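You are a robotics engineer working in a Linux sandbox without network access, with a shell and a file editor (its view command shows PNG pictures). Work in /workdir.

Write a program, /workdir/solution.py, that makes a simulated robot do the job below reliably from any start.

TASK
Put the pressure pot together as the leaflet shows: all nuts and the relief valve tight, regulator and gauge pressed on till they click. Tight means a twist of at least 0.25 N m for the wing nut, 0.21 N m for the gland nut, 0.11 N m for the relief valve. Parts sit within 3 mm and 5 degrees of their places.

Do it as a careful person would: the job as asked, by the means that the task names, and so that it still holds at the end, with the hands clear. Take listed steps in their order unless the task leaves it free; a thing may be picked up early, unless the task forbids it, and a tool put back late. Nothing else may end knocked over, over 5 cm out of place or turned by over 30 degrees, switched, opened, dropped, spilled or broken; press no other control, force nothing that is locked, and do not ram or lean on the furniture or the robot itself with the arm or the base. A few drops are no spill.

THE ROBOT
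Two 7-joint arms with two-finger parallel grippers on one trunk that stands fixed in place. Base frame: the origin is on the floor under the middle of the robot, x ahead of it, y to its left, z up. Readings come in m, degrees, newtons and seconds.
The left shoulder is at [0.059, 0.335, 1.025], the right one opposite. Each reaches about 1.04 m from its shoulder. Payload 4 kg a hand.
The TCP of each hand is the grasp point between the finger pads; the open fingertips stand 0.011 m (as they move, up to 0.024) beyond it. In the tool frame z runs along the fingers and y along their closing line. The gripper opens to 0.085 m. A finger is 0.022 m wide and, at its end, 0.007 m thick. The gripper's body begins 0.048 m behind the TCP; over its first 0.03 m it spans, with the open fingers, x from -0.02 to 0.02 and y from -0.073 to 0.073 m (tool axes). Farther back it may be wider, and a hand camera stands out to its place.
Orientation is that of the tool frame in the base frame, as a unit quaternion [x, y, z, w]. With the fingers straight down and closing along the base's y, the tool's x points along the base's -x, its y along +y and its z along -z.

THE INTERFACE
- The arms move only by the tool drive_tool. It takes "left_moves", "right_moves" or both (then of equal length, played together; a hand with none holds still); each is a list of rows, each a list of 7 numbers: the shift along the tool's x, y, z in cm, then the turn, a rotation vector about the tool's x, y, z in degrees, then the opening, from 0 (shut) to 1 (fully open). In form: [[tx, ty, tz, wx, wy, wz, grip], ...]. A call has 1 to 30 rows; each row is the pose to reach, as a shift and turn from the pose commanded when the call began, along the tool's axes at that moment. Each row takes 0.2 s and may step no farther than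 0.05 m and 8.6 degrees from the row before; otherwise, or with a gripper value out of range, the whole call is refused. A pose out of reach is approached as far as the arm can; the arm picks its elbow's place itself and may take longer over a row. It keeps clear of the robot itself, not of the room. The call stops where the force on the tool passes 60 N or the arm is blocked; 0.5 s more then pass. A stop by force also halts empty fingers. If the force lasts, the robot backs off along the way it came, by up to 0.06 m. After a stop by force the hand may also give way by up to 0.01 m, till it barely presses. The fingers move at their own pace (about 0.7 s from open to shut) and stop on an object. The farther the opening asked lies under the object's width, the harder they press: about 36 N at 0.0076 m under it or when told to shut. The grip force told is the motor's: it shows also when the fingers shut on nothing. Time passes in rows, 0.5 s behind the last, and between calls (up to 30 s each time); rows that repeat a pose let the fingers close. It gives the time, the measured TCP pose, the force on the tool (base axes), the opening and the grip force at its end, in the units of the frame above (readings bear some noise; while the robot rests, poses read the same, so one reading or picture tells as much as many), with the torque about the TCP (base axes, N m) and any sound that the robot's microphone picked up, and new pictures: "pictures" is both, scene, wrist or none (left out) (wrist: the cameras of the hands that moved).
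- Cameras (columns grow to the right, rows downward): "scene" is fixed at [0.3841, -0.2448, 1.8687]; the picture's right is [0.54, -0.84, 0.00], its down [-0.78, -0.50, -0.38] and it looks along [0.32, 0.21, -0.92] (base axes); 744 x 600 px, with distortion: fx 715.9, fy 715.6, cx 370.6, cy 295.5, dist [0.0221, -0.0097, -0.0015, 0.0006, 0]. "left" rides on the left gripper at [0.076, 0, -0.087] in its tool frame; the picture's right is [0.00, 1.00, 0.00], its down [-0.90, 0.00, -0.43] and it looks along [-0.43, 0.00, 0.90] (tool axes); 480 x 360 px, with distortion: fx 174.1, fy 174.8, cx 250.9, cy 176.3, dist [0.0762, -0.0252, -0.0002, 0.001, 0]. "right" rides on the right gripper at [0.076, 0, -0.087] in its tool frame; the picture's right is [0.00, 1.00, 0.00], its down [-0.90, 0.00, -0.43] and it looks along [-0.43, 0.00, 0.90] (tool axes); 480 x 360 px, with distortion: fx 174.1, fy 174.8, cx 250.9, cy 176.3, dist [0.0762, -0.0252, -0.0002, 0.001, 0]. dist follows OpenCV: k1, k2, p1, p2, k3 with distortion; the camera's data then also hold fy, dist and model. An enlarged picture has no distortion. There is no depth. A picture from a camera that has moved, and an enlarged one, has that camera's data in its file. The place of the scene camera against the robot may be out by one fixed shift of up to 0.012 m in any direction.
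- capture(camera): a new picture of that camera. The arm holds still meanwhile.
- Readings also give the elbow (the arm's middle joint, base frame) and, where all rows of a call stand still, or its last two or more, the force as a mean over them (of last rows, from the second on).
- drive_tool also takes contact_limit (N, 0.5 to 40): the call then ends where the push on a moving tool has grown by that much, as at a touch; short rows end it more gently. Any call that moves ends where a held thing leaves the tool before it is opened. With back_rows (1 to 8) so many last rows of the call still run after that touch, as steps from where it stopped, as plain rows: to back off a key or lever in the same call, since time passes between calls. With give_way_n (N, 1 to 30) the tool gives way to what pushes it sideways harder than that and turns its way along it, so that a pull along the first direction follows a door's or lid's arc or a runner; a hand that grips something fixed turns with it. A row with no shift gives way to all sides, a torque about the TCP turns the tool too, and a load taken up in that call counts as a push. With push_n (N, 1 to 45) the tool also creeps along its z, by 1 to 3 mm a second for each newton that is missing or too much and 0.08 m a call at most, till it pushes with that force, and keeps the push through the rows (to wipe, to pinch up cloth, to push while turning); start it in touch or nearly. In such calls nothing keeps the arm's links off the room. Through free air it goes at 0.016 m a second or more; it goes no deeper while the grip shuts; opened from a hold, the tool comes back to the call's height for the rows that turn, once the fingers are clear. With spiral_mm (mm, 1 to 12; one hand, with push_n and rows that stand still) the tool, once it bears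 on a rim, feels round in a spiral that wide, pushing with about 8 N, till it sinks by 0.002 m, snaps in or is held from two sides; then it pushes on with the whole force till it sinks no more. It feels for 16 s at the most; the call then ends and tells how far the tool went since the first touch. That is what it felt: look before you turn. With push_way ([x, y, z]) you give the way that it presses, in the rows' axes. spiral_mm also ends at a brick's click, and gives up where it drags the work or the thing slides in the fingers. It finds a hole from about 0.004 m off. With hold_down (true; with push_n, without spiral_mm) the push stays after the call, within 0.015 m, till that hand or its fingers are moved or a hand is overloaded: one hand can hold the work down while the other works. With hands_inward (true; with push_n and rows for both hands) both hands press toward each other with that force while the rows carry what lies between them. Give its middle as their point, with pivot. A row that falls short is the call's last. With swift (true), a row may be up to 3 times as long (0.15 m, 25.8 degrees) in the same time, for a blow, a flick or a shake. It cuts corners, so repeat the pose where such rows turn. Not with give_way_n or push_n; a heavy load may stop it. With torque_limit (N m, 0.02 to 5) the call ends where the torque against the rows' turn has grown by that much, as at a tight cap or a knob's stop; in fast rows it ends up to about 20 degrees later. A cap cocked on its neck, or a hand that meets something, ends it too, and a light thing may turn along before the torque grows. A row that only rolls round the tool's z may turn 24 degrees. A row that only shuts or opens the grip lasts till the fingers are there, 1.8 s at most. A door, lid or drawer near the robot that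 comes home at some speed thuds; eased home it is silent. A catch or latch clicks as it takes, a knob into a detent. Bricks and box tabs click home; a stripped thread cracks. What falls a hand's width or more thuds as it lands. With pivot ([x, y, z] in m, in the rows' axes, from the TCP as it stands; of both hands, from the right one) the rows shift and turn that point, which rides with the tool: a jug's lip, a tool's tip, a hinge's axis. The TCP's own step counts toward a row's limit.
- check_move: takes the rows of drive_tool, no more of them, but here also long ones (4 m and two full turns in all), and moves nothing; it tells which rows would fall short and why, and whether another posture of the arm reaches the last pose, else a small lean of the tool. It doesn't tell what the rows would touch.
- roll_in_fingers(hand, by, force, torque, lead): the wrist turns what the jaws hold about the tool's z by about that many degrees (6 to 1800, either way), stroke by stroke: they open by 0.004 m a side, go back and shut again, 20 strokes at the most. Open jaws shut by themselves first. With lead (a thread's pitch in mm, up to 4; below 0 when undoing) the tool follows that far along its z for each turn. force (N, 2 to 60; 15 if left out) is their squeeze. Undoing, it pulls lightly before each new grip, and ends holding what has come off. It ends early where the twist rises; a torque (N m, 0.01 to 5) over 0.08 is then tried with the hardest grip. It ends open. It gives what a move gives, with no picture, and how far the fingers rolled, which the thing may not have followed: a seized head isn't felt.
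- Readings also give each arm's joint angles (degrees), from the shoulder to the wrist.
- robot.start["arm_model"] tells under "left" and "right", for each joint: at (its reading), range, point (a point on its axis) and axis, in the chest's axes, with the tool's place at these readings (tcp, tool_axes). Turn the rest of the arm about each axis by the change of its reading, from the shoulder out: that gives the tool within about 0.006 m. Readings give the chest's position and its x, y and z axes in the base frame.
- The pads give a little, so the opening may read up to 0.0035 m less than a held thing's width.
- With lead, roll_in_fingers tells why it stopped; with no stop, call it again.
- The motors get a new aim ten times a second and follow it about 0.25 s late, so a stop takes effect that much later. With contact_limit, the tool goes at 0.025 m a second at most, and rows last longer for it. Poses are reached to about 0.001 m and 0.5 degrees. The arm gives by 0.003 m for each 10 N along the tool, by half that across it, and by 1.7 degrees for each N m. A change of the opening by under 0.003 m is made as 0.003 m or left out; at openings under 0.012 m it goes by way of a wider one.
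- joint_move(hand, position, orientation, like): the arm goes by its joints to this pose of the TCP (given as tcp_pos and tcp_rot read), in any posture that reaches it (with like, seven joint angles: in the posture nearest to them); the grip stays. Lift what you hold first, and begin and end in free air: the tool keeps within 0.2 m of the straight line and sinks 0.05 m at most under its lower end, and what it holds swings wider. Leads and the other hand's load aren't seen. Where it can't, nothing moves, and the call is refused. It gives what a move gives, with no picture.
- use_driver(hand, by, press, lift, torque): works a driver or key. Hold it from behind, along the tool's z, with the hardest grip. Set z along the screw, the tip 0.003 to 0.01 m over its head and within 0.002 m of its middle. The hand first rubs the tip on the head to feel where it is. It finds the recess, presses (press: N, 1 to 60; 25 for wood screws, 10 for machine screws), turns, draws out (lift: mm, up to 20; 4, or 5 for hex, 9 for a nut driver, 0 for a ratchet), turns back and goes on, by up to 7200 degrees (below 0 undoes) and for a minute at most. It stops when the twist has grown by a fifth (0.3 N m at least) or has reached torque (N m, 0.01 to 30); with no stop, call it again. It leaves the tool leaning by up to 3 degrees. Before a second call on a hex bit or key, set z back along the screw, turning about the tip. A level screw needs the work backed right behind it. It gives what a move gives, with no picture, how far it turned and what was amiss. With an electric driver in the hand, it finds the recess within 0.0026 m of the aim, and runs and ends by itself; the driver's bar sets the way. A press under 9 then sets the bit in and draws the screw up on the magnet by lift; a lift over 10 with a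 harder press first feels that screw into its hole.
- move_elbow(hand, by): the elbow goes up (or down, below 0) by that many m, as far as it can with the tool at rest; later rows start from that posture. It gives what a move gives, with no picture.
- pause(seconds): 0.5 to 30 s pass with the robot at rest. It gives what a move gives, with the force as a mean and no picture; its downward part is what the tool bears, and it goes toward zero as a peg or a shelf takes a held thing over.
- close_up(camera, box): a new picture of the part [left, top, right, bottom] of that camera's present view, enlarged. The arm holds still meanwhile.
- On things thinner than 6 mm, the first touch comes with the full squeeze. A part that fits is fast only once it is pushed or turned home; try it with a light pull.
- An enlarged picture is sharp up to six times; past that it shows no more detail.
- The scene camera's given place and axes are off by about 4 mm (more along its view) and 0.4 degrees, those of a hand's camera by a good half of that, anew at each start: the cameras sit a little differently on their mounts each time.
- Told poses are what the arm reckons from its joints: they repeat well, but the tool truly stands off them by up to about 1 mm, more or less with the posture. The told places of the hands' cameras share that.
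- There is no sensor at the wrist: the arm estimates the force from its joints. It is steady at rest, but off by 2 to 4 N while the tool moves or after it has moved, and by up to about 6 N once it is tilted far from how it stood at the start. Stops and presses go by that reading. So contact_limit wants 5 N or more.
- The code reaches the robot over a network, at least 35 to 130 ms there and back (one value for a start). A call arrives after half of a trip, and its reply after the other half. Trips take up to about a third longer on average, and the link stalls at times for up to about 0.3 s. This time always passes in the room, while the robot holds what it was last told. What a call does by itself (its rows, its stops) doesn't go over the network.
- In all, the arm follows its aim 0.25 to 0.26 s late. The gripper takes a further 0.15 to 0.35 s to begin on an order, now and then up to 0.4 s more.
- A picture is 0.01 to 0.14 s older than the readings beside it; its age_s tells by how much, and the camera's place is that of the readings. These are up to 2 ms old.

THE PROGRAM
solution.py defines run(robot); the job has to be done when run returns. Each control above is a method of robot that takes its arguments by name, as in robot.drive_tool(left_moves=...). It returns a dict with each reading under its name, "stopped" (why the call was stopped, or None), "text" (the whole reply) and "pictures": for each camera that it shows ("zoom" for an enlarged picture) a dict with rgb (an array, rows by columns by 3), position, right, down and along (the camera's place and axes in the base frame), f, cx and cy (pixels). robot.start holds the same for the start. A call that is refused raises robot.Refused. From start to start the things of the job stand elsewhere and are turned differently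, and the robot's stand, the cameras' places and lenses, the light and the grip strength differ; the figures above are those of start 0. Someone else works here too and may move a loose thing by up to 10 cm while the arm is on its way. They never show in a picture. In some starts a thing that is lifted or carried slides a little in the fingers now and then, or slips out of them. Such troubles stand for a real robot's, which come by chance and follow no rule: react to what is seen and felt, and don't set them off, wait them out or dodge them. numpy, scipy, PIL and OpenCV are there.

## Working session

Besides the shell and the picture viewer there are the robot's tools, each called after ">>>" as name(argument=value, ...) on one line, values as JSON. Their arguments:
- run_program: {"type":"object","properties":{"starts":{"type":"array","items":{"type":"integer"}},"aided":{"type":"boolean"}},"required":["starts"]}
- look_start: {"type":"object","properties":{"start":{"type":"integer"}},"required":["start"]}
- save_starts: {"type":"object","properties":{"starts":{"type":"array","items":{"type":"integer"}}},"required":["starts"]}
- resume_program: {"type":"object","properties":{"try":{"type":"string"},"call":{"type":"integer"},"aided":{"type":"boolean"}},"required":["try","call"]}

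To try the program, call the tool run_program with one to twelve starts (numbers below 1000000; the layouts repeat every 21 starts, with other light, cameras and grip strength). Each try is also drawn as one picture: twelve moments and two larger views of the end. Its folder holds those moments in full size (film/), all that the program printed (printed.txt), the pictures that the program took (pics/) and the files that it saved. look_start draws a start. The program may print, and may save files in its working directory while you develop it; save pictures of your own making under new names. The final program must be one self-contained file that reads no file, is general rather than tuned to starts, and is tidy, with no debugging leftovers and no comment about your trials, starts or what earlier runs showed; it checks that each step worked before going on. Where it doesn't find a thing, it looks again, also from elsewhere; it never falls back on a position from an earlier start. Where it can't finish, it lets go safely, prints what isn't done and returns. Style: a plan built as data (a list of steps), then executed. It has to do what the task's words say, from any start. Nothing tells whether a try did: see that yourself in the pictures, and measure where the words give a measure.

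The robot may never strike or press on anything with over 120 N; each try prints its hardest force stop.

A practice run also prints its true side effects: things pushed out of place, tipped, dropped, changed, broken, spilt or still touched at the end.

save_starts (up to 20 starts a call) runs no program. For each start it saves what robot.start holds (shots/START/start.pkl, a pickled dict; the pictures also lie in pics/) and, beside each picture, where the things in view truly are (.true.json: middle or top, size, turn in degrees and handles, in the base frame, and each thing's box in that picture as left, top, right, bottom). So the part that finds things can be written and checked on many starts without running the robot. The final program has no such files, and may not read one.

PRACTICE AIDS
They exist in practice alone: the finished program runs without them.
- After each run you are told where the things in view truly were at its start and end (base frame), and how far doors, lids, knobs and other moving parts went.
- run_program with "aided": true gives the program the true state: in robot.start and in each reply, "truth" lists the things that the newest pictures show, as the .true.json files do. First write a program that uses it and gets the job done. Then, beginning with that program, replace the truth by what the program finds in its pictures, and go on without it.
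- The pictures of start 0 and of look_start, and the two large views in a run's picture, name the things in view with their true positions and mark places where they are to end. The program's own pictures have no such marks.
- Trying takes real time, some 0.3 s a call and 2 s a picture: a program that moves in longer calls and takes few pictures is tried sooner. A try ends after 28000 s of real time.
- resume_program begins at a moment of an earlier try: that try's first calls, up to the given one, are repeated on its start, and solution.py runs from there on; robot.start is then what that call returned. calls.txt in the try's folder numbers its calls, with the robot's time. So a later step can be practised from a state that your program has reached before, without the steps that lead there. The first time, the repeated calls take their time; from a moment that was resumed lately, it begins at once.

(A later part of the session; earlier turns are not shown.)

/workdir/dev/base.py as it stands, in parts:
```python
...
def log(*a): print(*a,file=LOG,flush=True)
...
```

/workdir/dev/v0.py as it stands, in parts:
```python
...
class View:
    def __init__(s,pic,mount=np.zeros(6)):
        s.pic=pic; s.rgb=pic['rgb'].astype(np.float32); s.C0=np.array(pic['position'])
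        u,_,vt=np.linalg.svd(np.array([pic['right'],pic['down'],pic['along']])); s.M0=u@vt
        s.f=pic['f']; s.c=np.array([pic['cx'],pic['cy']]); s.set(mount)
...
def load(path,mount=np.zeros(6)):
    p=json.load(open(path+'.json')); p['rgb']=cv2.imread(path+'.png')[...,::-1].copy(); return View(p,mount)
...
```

View /tmp/a.png

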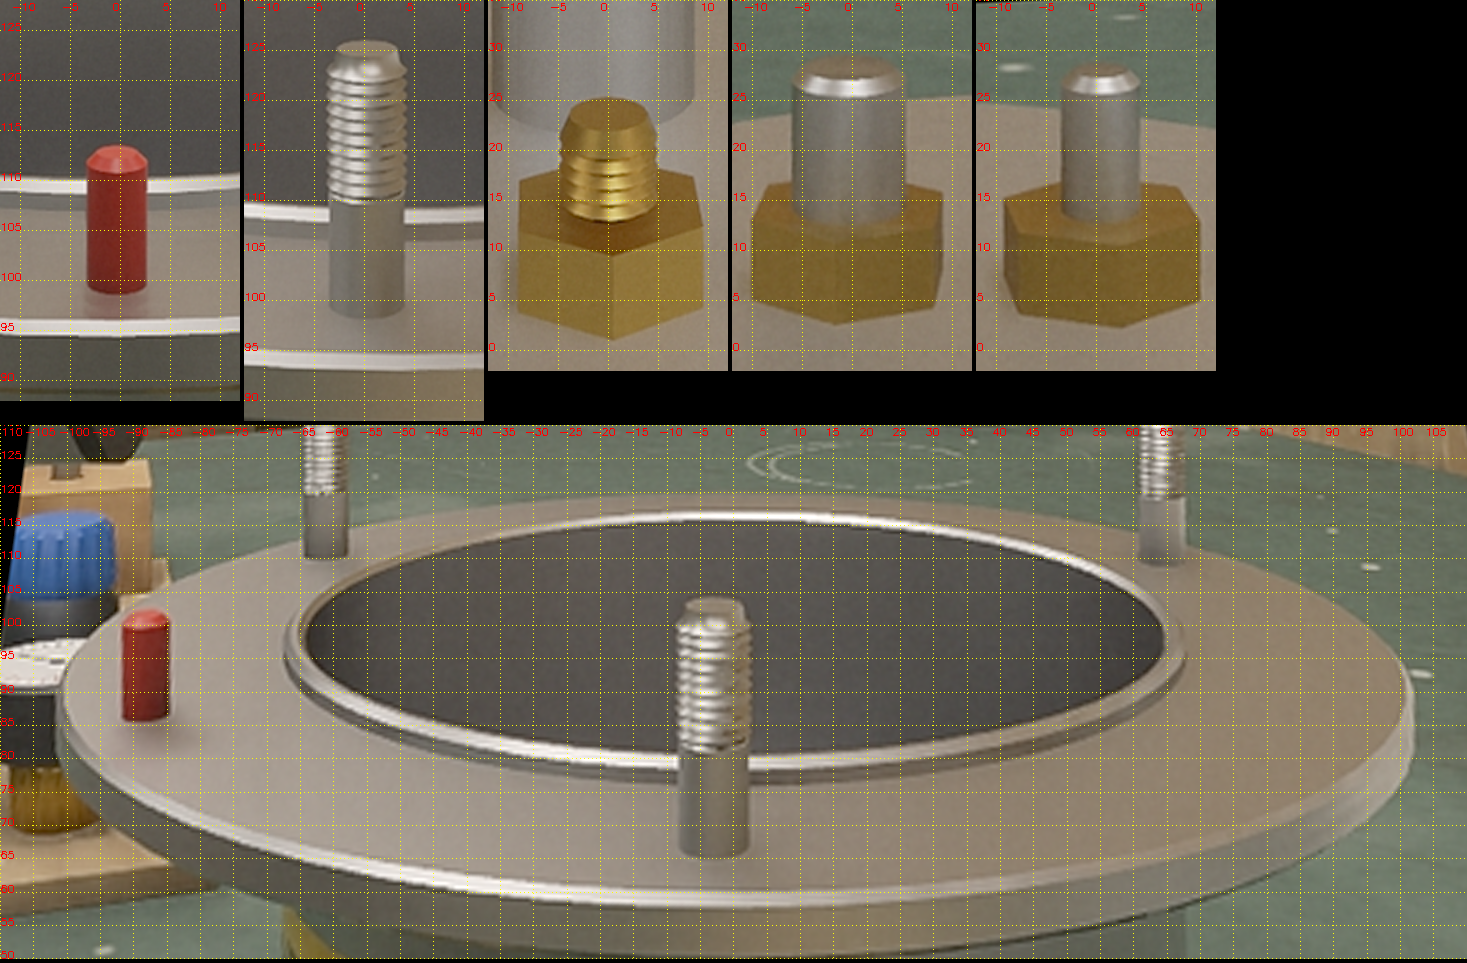

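```bash
cd /workdir
mkdir -p src; cat > src/10_head.py <<'E'
"""Puts the pressure pot together as its leaflet shows."""
from dataclasses import dataclass, field

import cv2
import numpy as np
from scipy.ndimage import gaussian_filter1d, map_coordinates
from scipy.optimize import least_squares
from scipy.spatial.transform import Rotation

MM = 0.001
UP = np.array([0.0, 0.0, 1.0])
BENCH = 0.74


# ---------------------------------------------------------------- poses

def unit(v):
    v = np.asarray(v, float)
    return v / np.maximum(np.linalg.norm(v, axis=-1, keepdims=True), 1e-12)


def turn(axis, degrees):
    return Rotation.from_rotvec(np.asarray(axis, float) * degrees, degrees=True).as_matrix()


def heading(v):
    return float(np.degrees(np.arctan2(v[1], v[0])))


def toward(degrees):
    return np.array([np.cos(np.radians(degrees)), np.sin(np.radians(degrees)), 0.0])


def wrap(degrees, period=360.0):
    return (degrees + period / 2) % period - period / 2


def flat(v):
    """The length of a vector as seen from above."""
    return float(np.hypot(v[0], v[1]))


class Pose:
    """A frame: its origin p and its axes R (columns)."""

    def __init__(self, p=(0, 0, 0), R=None):
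        self.p = np.array(p, float)
        self.R = np.eye(3) if R is None else np.array(R, float)

    @staticmethod
    def upright(p, yaw=0.0):
        return Pose(p, turn(UP, yaw))

    def __matmul__(self, other):
        return Pose(self(other.p), self.R @ other.R)

    def __call__(self, points):
        return np.asarray(points, float) @ self.R.T + self.p

    def inverse(self):
        return Pose(-self.R.T @ self.p, self.R.T)

    def shifted(self, by):
        return Pose(self.p + by, self.R)

    def turned(self, R):
        return Pose(self.p, R @ self.R)

    @property
    def yaw(self):
        return heading(self.R[:, 0])

    @property
    def tilt(self):
        return float(np.degrees(np.arccos(np.clip(self.R[2, 2], -1, 1))))

E
cat > src/20_shapes.py <<'E'

# ---------------------------------------------------------------- what the parts look like
# Sizes are in mm, from the middle of a part's underside. An edge names the cue (a colour
# measure) that steps across it, whether the cue is higher (+1) or lower (-1) inside, or either
# (0), and the side of the part on which a camera sees it.

LIGHT, RED, BLUE, BRASS = range(4)
ALL, NEAR, FAR = 0, 1, -1


def edge_rows(points, along, outward, cue, sign, side):
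    n = len(points)
    return np.column_stack([points * MM, unit(along), unit(outward), np.tile([cue, sign, side], (n, 1))])


def ring(z, r, cue, sign, side=ALL, at=(0, 0), n=None):
    n = n or int(np.clip(5 * r, 24, 120))
    a = (np.arange(n) + 0.5) * 2 * np.pi / n
    out = np.column_stack([np.cos(a), np.sin(a), 0 * a])
    return edge_rows(out * r + [*at, z], np.cross(UP, out), out, cue, sign, side)


def line(a, b, outward, cue, sign, side=ALL, n=6):
    a, b = np.array(a, float), np.array(b, float)
    points = a + (b - a) * ((np.arange(n) + 0.5) / n)[:, None]
    return edge_rows(points, np.tile(b - a, (n, 1)), np.tile(outward, (n, 1)), cue, sign, side)


def drum(z0, z1, r, cue, sign, at=(0, 0)):
    """The outline of an upright cylinder."""
    return np.vstack([ring(z1, r, cue, sign, FAR, at), ring(z0, r, cue, sign, NEAR, at)])


def bore(z0, z1, r, cue, sign, at=(0, 0)):
    """The outline of what shows through a hole."""
    return np.vstack([ring(z1, r, cue, sign, NEAR, at), ring(z0, r, cue, sign, FAR, at)])


def hexagon(z0, z1, r, at):
    rows = []
    for a in range(0, 360, 60):
        p, q = (toward(b) * r + [*at, 0] for b in (a + 6, a + 54))
        for z, side in ((z1, FAR), (z0, NEAR)):
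            rows.append(line(p * 1.0 + UP * z, q + UP * z, toward(a + 30), BRASS, 1, side, 5))
    return np.vstack(rows)


def wings():
    corners = [(15, 4), (19, 14), (15, 19.7), (10, 18)]
    rows = []
    for s in (1, -1):
        for (r0, z0), (r1, z1) in zip(corners, corners[1:]):
            for x in (2, -2):
                rows.append(line((x, s * r0, z0), (x, s * r1, z1), (x, 0, 0), LIGHT, 0, n=5))
    return np.vstack(rows)


@dataclass
class Shape:
    body: np.ndarray                     # edges that look the same however the part is turned
    solids: list                         # upright cylinders (x, y, r, z0, z1)
    marks: np.ndarray = None             # edges that tell how it is turned
    flanks: list = field(default_factory=list)   # (x, y, r, z0, z1, cue, sign): sides of cylinders
    period: float = 360.0

    def __post_init__(self):
        self.solids = np.array(self.solids, float).reshape(-1, 5) * MM
        self.radius = float(max(np.hypot(x, y) + r for x, y, r, _, _ in self.solids))
        self.height = float(self.solids[:, 4].max())


STUDS = [tuple(toward(a)[:2] * 83) for a in (0, 120, -120)]
PIN, VALVE_PORT, REGULATOR_PORT, GAUGE_PORT = (-85.5, 0), (-45, 0), (24, 38), (24, -38)
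PORTS = (VALVE_PORT, REGULATOR_PORT, GAUGE_PORT)
NEEDLE = toward(141)
ACROSS_NEEDLE = np.cross(UP, NEEDLE)
LID_MARKS = [ring(6, 8, RED, 1, at=PIN)] + [hexagon(6, 14, 10.4, at) for at in PORTS]
LID_SOLIDS = [(0, 0, 96, 0, 6), (0, 0, 13, 6, 25), (0, 0, 10, 25, 34), (*VALVE_PORT, 5, 14, 23.5),
              (*REGULATOR_PORT, 5.7, 14, 27), (*GAUGE_PORT, 4, 14, 27)] + [(*at, 9, 6, 14) for at in PORTS]

SHAPES = {
    "pot": Shape(
        np.vstack([ring(99.4, 96, LIGHT, 1), ring(102, 62.3, LIGHT, 0), ring(101.5, 65, LIGHT, 0)]),
        [(0, 0, 65, 0, 94), (0, 0, 96, 94, 99.4), (*PIN, 3, 100, 112.5)] + [(*at, 4, 100, 125.5) for at in STUDS],
        drum(100, 111.5, 3, RED, 1, PIN), [(*PIN, 3, 101, 111, RED, 1)]),
    "liner": Shape(
        np.vstack([ring(95, 61, LIGHT, 1), ring(95, 59, LIGHT, -1), ring(0.5, 60.5, LIGHT, 1, NEAR)]),
        [(0, 0, 60.5, 0, 95)]),
    "gasket": Shape(
        np.vstack([drum(0.3, 3.7, 76.3, RED, 1), bore(0.3, 3.7, 65.7, RED, -1)]),
        [(*(toward(a)[:2] * 71), 5.3, 0, 4) for a in range(0, 360, 10)]),
    "lid": Shape(
        np.vstack([ring(5.4, 96, LIGHT, 1), ring(33.3, 5.4, LIGHT, -1)]), LID_SOLIDS,
        np.vstack(LID_MARKS + [ring(6, 4.5, LIGHT, -1, at=at) for at in STUDS])),
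    "washer": Shape(
        np.vstack([drum(0.3, 3.7, 11, LIGHT, -1), bore(0.3, 3.7, 4.5, LIGHT, 1)]), [(0, 0, 11, 0, 4)]),
    "wing nut": Shape(
        np.vstack([ring(10.4, 4.4, LIGHT, -1, n=48), ring(10.8, 8.1, LIGHT, 0)]),
        [(0, 0, 8.5, 0, 10.4)] + [(0, y, 2.2, 4, 19) for y in (-17, -14, -11, 11, 14, 17)],
        wings(), period=180.0),
    "tube": Shape(
        np.vstack([ring(152, 3, LIGHT, -1, n=36), ring(150.5, 6, LIGHT, 0, FAR), ring(126, 8.8, LIGHT, 0),
                   ring(122, 8.8, LIGHT, 0, NEAR)]),
        [(0, 0, 5, 0, 122), (0, 0, 8.8, 122, 126), (0, 0, 6, 126, 150.5), (0, 0, 4.5, 150.5, 152)],
        flanks=[(0, 0, 6, 130, 149, LIGHT, 0), (0, 0, 5, 40, 115, LIGHT, 0)]),
    "gland nut": Shape(
        np.vstack([ring(14.8, 6.5, LIGHT, -1, n=48), drum(0.3, 14.8, 15.3, BRASS, 1)]), [(0, 0, 15.5, 0, 14.8)]),
    "valve": Shape(
        np.vstack([drum(27, 34, 7.5, RED, 1), ring(0.3, 10.1, BRASS, 1, NEAR)]),
        [(0, 0, 10, 0, 22), (0, 0, 7.5, 22, 34), (0, 0, 4, 34, 36)],
        flanks=[(0, 0, 10, 2, 21, BRASS, 1), (0, 0, 7.5, 28, 33, RED, 1)]),
    "regulator": Shape(
        np.vstack([ring(56, 13.3, BLUE, 1, FAR), ring(38.5, 14.1, BLUE, 1, NEAR), ring(16, 15, LIGHT, -1, NEAR)]),
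        [(0, 0, 11, 0, 16), (0, 0, 15, 16, 37), (0, 0, 13.5, 37, 56), (0, 0, 11, 56, 58), (0, 23, 5, 23.5, 33.5)],
        np.vstack([line((x, 17, 28.5), (x, 27, 28.5), (x, 0, 0), BRASS, -1, n=10) for x in (5.3, -5.3)]
                  + [line((-3, 28, 31), (3, 28, 31), (0, 1, 0), BRASS, -1)]),
        [(0, 0, 14, 41, 54, BLUE, 1), (0, 0, 15, 18, 35, LIGHT, -1)]),
    "gauge": Shape(
        np.vstack([ring(37, 18.1, LIGHT, 1), ring(17, 20.5, LIGHT, -1, NEAR)]),
        [(0, 0, 11, 0, 17), (0, 0, 20.5, 17, 36)],
        np.vstack([line(NEEDLE * 3 + ACROSS_NEEDLE * s * 0.45 + UP * 37, NEEDLE * 13 + ACROSS_NEEDLE * s * 0.45 + UP * 37,
                        ACROSS_NEEDLE * s, LIGHT, -1, n=14) for s in (1, -1)])),
}

E
cat > src/30_vision.py <<'E'

# ---------------------------------------------------------------- finding parts in pictures

class View:
    """A picture with its camera. `mount` corrects the camera's told place (shift, turn; own axes).
    `hidden(points, eye)` tells which points the hand and its load cover."""

    def __init__(self, picture, mount=np.zeros(6), hidden=None):
        u, _, vt = np.linalg.svd(np.array([picture[k] for k in ("right", "down", "along")]))
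        self.told = Pose(picture["position"], (u @ vt).T)
        self.remount(mount)
        self.f = np.array([picture["f"], picture.get("fy", picture["f"])])
        self.centre = np.array([picture["cx"], picture["cy"]])
        self.dist = picture.get("dist")
        self.hidden = hidden
        self.rgb = picture["rgb"]
        r, g, b = np.moveaxis(self.rgb.astype(np.float32), 2, 0)
        self.cues = [np.log(r + g + b + 40) / 2, (r - g) / (r + g + 30), (b - r) / (b + r + 30), (g - b) / (g + b + 30)]
        self.size = np.array(r.shape[::-1])

    def remount(self, mount):
        self.camera = self.told @ Pose(mount[:3], Rotation.from_rotvec(mount[3:]).as_matrix())
        self.eye = self.camera.p

    def project(self, points):
        q = (points - self.eye) @ self.camera.R
        xy = q[..., :2] / np.maximum(q[..., 2:], 1e-3)
        if self.dist is not None:
            k1, k2, p1, p2, _ = self.dist
            x, y = xy[..., 0], xy[..., 1]
            rr = np.minimum(x * x + y * y, 3.5)
            radial = 1 + k1 * rr + k2 * rr * rr
            xy = np.stack([x * radial + 2 * p1 * x * y + p2 * (rr + 2 * x * x),
                           y * radial + p1 * (rr + 2 * y * y) + 2 * p2 * x * y], -1)
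        return xy * self.f + self.centre

    def shows(self, points, margin=3):
        uv = self.project(points)
        return np.all((uv > margin) & (uv < self.size - 1 - margin), -1)

    def pixel(self, point):
        """The width of a pixel at that point."""
        return float((point - self.eye) @ self.camera.R[:, 2] / self.f[0])


def behind(solids, points, eye, slack):
    """Which points are covered by upright cylinders, grown by `slack`."""
    x, y, r, z0, z1 = solids.T[:, :, None]
    ray = eye - points
    rise = np.where(np.abs(ray[:, 2]) < 1e-9, 1e-9, ray[:, 2])
    a, b = (z0 - slack - points[:, 2]) / rise, (z1 + slack - points[:, 2]) / rise
    first, last = np.maximum(np.minimum(a, b), 0), np.minimum(np.maximum(a, b), 1)
    dx, dy = points[:, 0] - x, points[:, 1] - y
    t = np.clip(-(dx * ray[:, 0] + dy * ray[:, 1]) / (ray[:, 0] ** 2 + ray[:, 1] ** 2 + 1e-12), first, last)
    return np.any((first < last) & (np.hypot(dx + t * ray[:, 0], dy + t * ray[:, 1]) < r + slack), 0)


def seen_edges(view, shape, pose, marks=True, flanks=True):
    """The edges of a part at that pose that the view should show, in the part's own frame."""
    eye = pose.inverse()(view.eye)
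    rows = [shape.body] + ([shape.marks] if marks and shape.marks is not None else [])
    for x, y, r, z0, z1, cue, sign in shape.flanks if flanks else []:
        sight = (eye / MM - [x, y, 0]) * [1, 1, 0]
        if flat(sight) > 2 * r:
            for s in (1, -1):
                out = toward(heading(sight) + s * np.degrees(np.arccos(r / flat(sight))))
                rows.append(line(out * r + [x, y, z0], out * r + [x, y, z1], out, cue, sign, n=int(4 + (z1 - z0) / 3)))
    edges = np.vstack(rows)
    facing = np.sum(unit(eye - edges[:, :3]) * edges[:, 6:9], 1)
    edges = edges[(edges[:, 11] == ALL) | (edges[:, 11] * facing > 0)]
    edges = edges[~behind(shape.solids, edges[:, :3], eye, -0.7 * MM)]
    points = pose(edges[:, :3])
    keep = view.shows(points)
    if view.hidden:
        keep &= ~view.hidden(points, view.eye)
    return edges[keep]


def steps_across(view, edges, pose, reach):
    """How sharply each edge's cue steps, up to `reach` pixels to both sides of where it should lie.
    Gives the pixels, their normals, the offsets tried and the steps (edges by offsets)."""
    uv = view.project(pose(edges[:, :3]))
    along = unit(view.project(pose(edges[:, :3] + 1e-4 * edges[:, 3:6])) - uv)
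    normal = along[:, ::-1] * [1, -1]
    normal *= np.sign(np.sum(normal * (view.project(pose(edges[:, :3] + 1e-4 * edges[:, 6:9])) - uv), 1))[:, None]
    offsets = np.arange(-np.ceil(reach) - 3, np.ceil(reach) + 3.1, 0.5)
    at = uv[:, None, None] + offsets[:, None, None] * normal[:, None, None] \
        + np.array([-1.5, 0, 1.5])[:, None] * along[:, None, None]
    profile = np.zeros((len(edges), len(offsets)))
    for cue in np.unique(edges[:, 9]):
        own = edges[:, 9] == cue
        profile[own] = map_coordinates(view.cues[int(cue)], [at[own, ..., 1], at[own, ..., 0]],
                                       order=1, mode="nearest").mean(2)
    step = -2 * gaussian_filter1d(profile, 1.5, axis=1, order=1)
    step = np.where(edges[:, 10:11] == 0, np.abs(step), step * edges[:, 10:11])
    return uv, normal, offsets[5:-5], step[:, 5:-5]


FAINT = 0.012        # the step per pixel of a cue below which an edge hardly counts


def scan(view, shape, middle, radius, step=None, count=1):
    """The likeliest places of an upright part within `radius` of `middle`, as (score, position)."""
    step = step or max(view.pixel(middle + UP * shape.height), radius / 150, shape.radius / 60)
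    edges = seen_edges(View.bare(view), shape, Pose(middle), marks=False, flanks=False)
    n, rim = int(np.ceil(radius / step)), int(shape.radius / step) + 3
    span = np.arange(-n - rim, n + rim + 1) * step
    ground = np.stack([*np.meshgrid(span, span), np.zeros((len(span),) * 2)], -1) + middle
    blur = max(0.6, 0.5 * step / view.pixel(middle))
    total, shown = np.zeros((2, 2 * n + 1, 2 * n + 1), np.float32)
    for z, cue in {(e[2], e[9]) for e in edges}:
        level = ground + UP * z
        uv = view.project(level).astype(np.float32)
        valid = view.shows(level)
        if view.hidden:
            coarse = level[::4, ::4]
            covered = view.hidden(coarse.reshape(-1, 3), view.eye).reshape(coarse.shape[:2])
            valid &= ~np.kron(covered, np.ones((4, 4), bool))[:len(span), :len(span)]
        plan = cv2.remap(cv2.GaussianBlur(view.cues[int(cue)], (0, 0), blur), uv[..., 0], uv[..., 1],
                         cv2.INTER_LINEAR, borderMode=cv2.BORDER_REPLICATE)
        gx, gy = cv2.Sobel(plan, -1, 1, 0) / -8, cv2.Sobel(plan, -1, 0, 1) / -8
        norm = valid / np.sqrt(gx * gx + gy * gy + FAINT ** 2)
        gx, gy = gx * norm, gy * norm
        for e in edges[(edges[:, 2] == z) & (edges[:, 9] == cue)]:
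            col, row = np.round(e[:2] / step).astype(int) + rim
            window = np.s_[row:row + 2 * n + 1, col:col + 2 * n + 1]
            match = gx[window] * e[6] + gy[window] * e[7]
            total += match * np.abs(match) * e[10] if e[10] else match * match - 0.15
            shown += valid[window]
    score = total / np.maximum(shown, 0.45 * max(len(edges), 1))
    found = []
    for _ in range(count):
        row, col = np.unravel_index(np.argmax(score), score.shape)
        found.append((float(score[row, col]), ground[row + rim, col + rim].copy()))
        cv2.circle(score, (int(col), int(row)), int(shape.radius / step), -1, -1)
    return found


def find_yaw(view, shape, position, slack=1.5):
    """How an upright part at that place is turned."""
    marks = Shape(shape.marks, shape.solids / MM)
    reach = np.hypot(*shape.marks[:, :2].T).max()
    best = (-1.0, 0.0)
    for yaw in np.arange(0, shape.period, np.clip(np.degrees(1.5 * view.pixel(position) / reach), 1, 3)):
        pose = Pose.upright(position, yaw)
        edges = seen_edges(view, marks, pose)
        if len(edges) > 3:
            _, _, offsets, step = steps_across(view, edges, pose, slack)
            step = np.maximum((step * np.exp(-0.25 * (offsets / slack) ** 2)).max(1), 0)
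            best = max(best, (float(np.sum(step / (step + 3 * FAINT)) / (len(edges) + 5)), yaw))
    return wrap(best[1], shape.period)


@dataclass
class Sighting:
    pose: Pose
    quality: float       # the share of the expected edges that lie where they should
    edges: int


ON_BENCH = np.array([1, 1, 0, 0, 0, 1]) * 1.0


def fit(views, shape, pose, play=ON_BENCH, axes=np.eye(3), reach=3 * MM, marks=True):
    """Refines a pose on the part's edges. `play` tells how far it may be off along and about
    `axes` (m and radians; 0 holds it)."""
    play = np.array(play, float)
    free = play > 0

    def moved(x):
        full = np.zeros(6)
        full[free] = x
        return Pose(pose.p + axes @ full[:3], Rotation.from_rotvec(axes @ full[3:]).as_matrix() @ pose.R)

    def misses(x):
        now = moved(x)
        return np.concatenate([np.sum((v.project(now(e[:, :3])) - uv) * n, 1) for v, e, uv, n, _ in found])

    x, quality, total = np.zeros(free.sum()), 0.0, 0
    for share in (1, 0.6, 0.35, 0.2, 0.1):
        found, now = [], moved(x)
        for view in views:
            edges = seen_edges(view, shape, now, marks)
            if len(edges):
                pixels = max(2.0, share * reach / view.pixel(now(edges[0, :3])))
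                uv, normal, offsets, step = steps_across(view, edges, now, pixels)
                crest = (step[:, 1:-1] >= step[:, :-2]) & (step[:, 1:-1] > step[:, 2:])
                i = 1 + np.argmax(step[:, 1:-1] * crest * np.exp(-0.5 * (offsets[1:-1] / pixels) ** 2), 1)
                k = np.arange(len(i))
                a, b, c = step[k, i - 1], step[k, i], step[k, i + 1]
                offset = offsets[i] + 0.25 * np.clip((a - c) / np.minimum(a - 2 * b + c, -1e-9), -1, 1)
                b = np.maximum(b, 0) * crest[k, i - 1]
                found.append((view, edges, uv + offset[:, None] * normal, normal, b * b / (b * b + FAINT ** 2)))
        total = sum(len(f[1]) for f in found)
        if total < 15:
            return Sighting(pose, 0.0, total)
        strength = np.concatenate([f[4] for f in found])
        spread = np.concatenate([np.full(len(f[1]), max(0.7, max(0.15 * MM, 0.3 * share * reach) / f[0].pixel(now.p)))
                                 for f in found])
        for _ in range(3):
            weight = np.sqrt(strength / (1 + (misses(x) / spread) ** 2)) / spread * 0.4
            x = least_squares(lambda y: np.concatenate([misses(y) * weight, y / play[free]]), x,
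                              x_scale=np.repeat([MM, 0.02], 3)[free], max_nfev=4).x
        quality = float(np.mean(strength * np.exp(-0.125 * (misses(x) / np.minimum(spread, 1.2)) ** 2)))
    return Sighting(moved(x), quality, total)

E
python3 - <<'E'
import re
s=open('/workdir/src/30_vision.py').read()
s=s.replace("edges = seen_edges(View.bare(view), shape, Pose(middle), marks=False, flanks=False)","edges = facing_edges(shape, view.eye - middle, marks=False, flanks=False)")
s=s.replace('''def seen_edges(view, shape, pose, marks=True, flanks=True):
    """The edges of a part at that pose that the view should show, in the part's own frame."""
    eye = pose.inverse()(view.eye)
''','''def facing_edges(shape, eye, marks=True, flanks=True):
    """The edges that a part shows to an eye, both in the part's own frame."""
''')
s=s.replace('''    edges = edges[~behind(shape.solids, edges[:, :3], eye, -0.7 * MM)]
''','''    return edges[~behind(shape.solids, edges[:, :3], eye, -0.7 * MM)]


def seen_edges(view, shape, pose, marks=True):
    """The edges of a part at that pose that lie in the picture and aren't covered."""
    edges = facing_edges(shape, pose.inverse()(view.eye), marks)
''')
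open('/workdir/src/30_vision.py','w').write(s)
s=open('/workdir/src/20_shapes.py').read()
s=s.replace('''        p, q = (toward(b) * r + [*at, 0] for b in (a + 6, a + 54))
''','''        p, q = (toward(b) * r + [*at, 0] for b in (a, a + 60))
        p, q = p + 0.1 * (q - p), q + 0.1 * (p - q)
''').replace("p * 1.0 + UP","p + UP")
open('/workdir/src/20_shapes.py','w').write(s)
E
cat > dev/lib.py <<'E'
import glob,json,pickle,sys,time
for _f in sorted(glob.glob('/workdir/src/*.py')): exec(compile(open(_f).read(),_f,'exec'))
np.set_printoptions(suppress=True, precision=4, linewidth=200)
def loadpic(path):
    p=json.load(open(path+'.json')); p['rgb']=cv2.imread(path+'.png')[...,::-1].copy(); return p
def overlay(view,shape,pose,text='',k=1,im=None,marks=True):
    if im is None: im=cv2.resize(np.ascontiguousarray(view.rgb[...,::-1]),None,fx=k,fy=k,interpolation=cv2.INTER_CUBIC)
    e=seen_edges(view,shape,pose,marks)
    for u in view.project(pose(e[:,:3])): cv2.circle(im,tuple(int(round(((c+0.5)*k-0.5)*16)) for c in u),12,(255,0,255),-1,cv2.LINE_AA,4)
    cv2.putText(im,text,(4,16),0,0.5,(0,255,255),1)
    return im
def sheet(ims,cols,W=480,path='/tmp/a.png'):
    ims=[cv2.resize(i,(W,W*3//4),interpolation=cv2.INTER_AREA) for i in ims]
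    while len(ims)%cols: ims.append(np.zeros_like(ims[0]))
    cv2.imwrite(path,np.vstack([np.hstack(ims[i:i+cols]) for i in range(0,len(ims),cols)]))
def ps(p): return '(%.1f %.1f %.1f) yaw %.1f tilt %.1f'%(*(p.p*1000),p.yaw,p.tilt)
E
cat > /tmp/t.py <<'E'
exec(open('/workdir/dev/lib.py').read())
L=np.load('/tmp/mount5_left.npy');R=np.load('/tmp/mount5_right.npy')
# v0 mount: M'=exp(r)M -> R'=R exp(-r)
L[3:]*=-1;R[3:]*=-1
T=[('007',31,R,'washer',(0.576,-0.263,0.756)),('007',41,R,'wing nut',(0.631,-0.267,0.748)),('007',46,R,'wing nut',(0.631,-0.267,0.748)),('007',80,L,'gland nut',(0.628,0.373,0.748)),
('007',84,L,'valve',(0.621,0.322,0.748)),('007',89,L,'regulator',(0.613,0.2675,0.748)),('007',94,L,'gauge',(0.604,0.208,0.748)),('007',98,L,'tube',(0.637,0.436,0.748)),
('008',17,R,'pot',(0.672,-0.011,0.74)),('008',33,L,'lid',(0.826,0.274,0.74)),('008',36,L,'lid',(0.826,0.274,0.74)),('003',9,np.zeros(6),'gasket',(0.779,-0.389,0.752))]
ims=[]
for run,n,m,name,P in T:
    v=View(loadpic(glob.glob(f'/workdir/runs/{run}_*')[0]+'/pics/%03d_zoom'%n),m); sh=SHAPES[name]; t=time.time()
    s,p=scan(v,sh,np.array(P),0.015)[0]
    r=fit([v],sh,Pose(p),play=[1,1,0,0,0,0],marks=False) if name!='pot' else Sighting(Pose(p),0,0)
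    yaw=find_yaw(v,sh,r.pose.p) if sh.marks is not None else 0
    r=fit([v],sh,Pose.upright(r.pose.p,yaw))
    print(name,'scan %.2f'%s,(p-P)*1000,'yaw',round(yaw,1),'fit',(r.pose.p-P)*1000,'%.1f q %.2f n %d'%(r.pose.yaw,r.quality,r.edges),'%.2fs'%(time.time()-t))
    ims.append(overlay(v,sh,r.pose,name))
sheet(ims,4)
E
python3 /tmp/t.py
```

```text
washer scan 0.96 [0. 0. 0.] yaw 0 fit [-0.073   0.0963  0.    ] 3.4 q 0.95 n 66 0.12s
wing nut scan 0.69 [-0.32 -0.32  0.  ] yaw -4.0 fit [-0.3551 -0.0917  0.    ] -3.9 q 0.68 n 132 0.56s
wing nut scan 0.89 [-0.64  0.64  0.  ] yaw -4.0 fit [-0.6888  0.7881  0.    ] -2.8 q 0.71 n 145 0.26s
gland nut scan 0.73 [0.2583 0.2583 0.    ] yaw 0 fit [0.2883 0.2613 0.    ] -0.1 q 0.78 n 124 0.13s
valve scan 0.81 [ 0.3333 -0.1667  0.    ] yaw 0 fit [ 0.0241 -0.1803  0.    ] 9.2 q 0.67 n 89 0.16s
regulator scan 0.80 [0.9333 0.     0.    ] yaw -8.0 fit [ 1.2566 -0.1625  0.    ] -8.8 q 0.60 n 154 0.33s
gauge scan 0.89 [1.025 0.    0.   ] yaw -13.2 fit [0.8604 0.1664 0.    ] -13.4 q 0.73 n 160 0.52s
tube scan 0.74 [ 0.4436 -0.1479  0.    ] yaw 0 fit [ 0.4291 -0.2404  0.    ] 6.9 q 0.88 n 166 0.33s
pot scan 0.72 [0. 0. 0.] yaw 148.0 fit [-0.113   0.0394  0.    ] 147.8 q 0.60 n 372 0.33s
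lid scan 0.86 [0. 0. 0.] yaw 2.0 fit [-0.5051  0.0189  0.    ] 1.9 q 0.71 n 265 0.78s
lid scan 0.40 [-1.6 -3.2  0. ] yaw 2.0 fit [-1.3088 -0.9057  0.    ] 2.5 q 0.72 n 68 0.51s
gasket scan 0.99 [-5.0867  8.9017  0.    ] yaw 0 fit [-4.9427  8.952   0.    ] -1.8 q 0.52 n 240 0.12s
```

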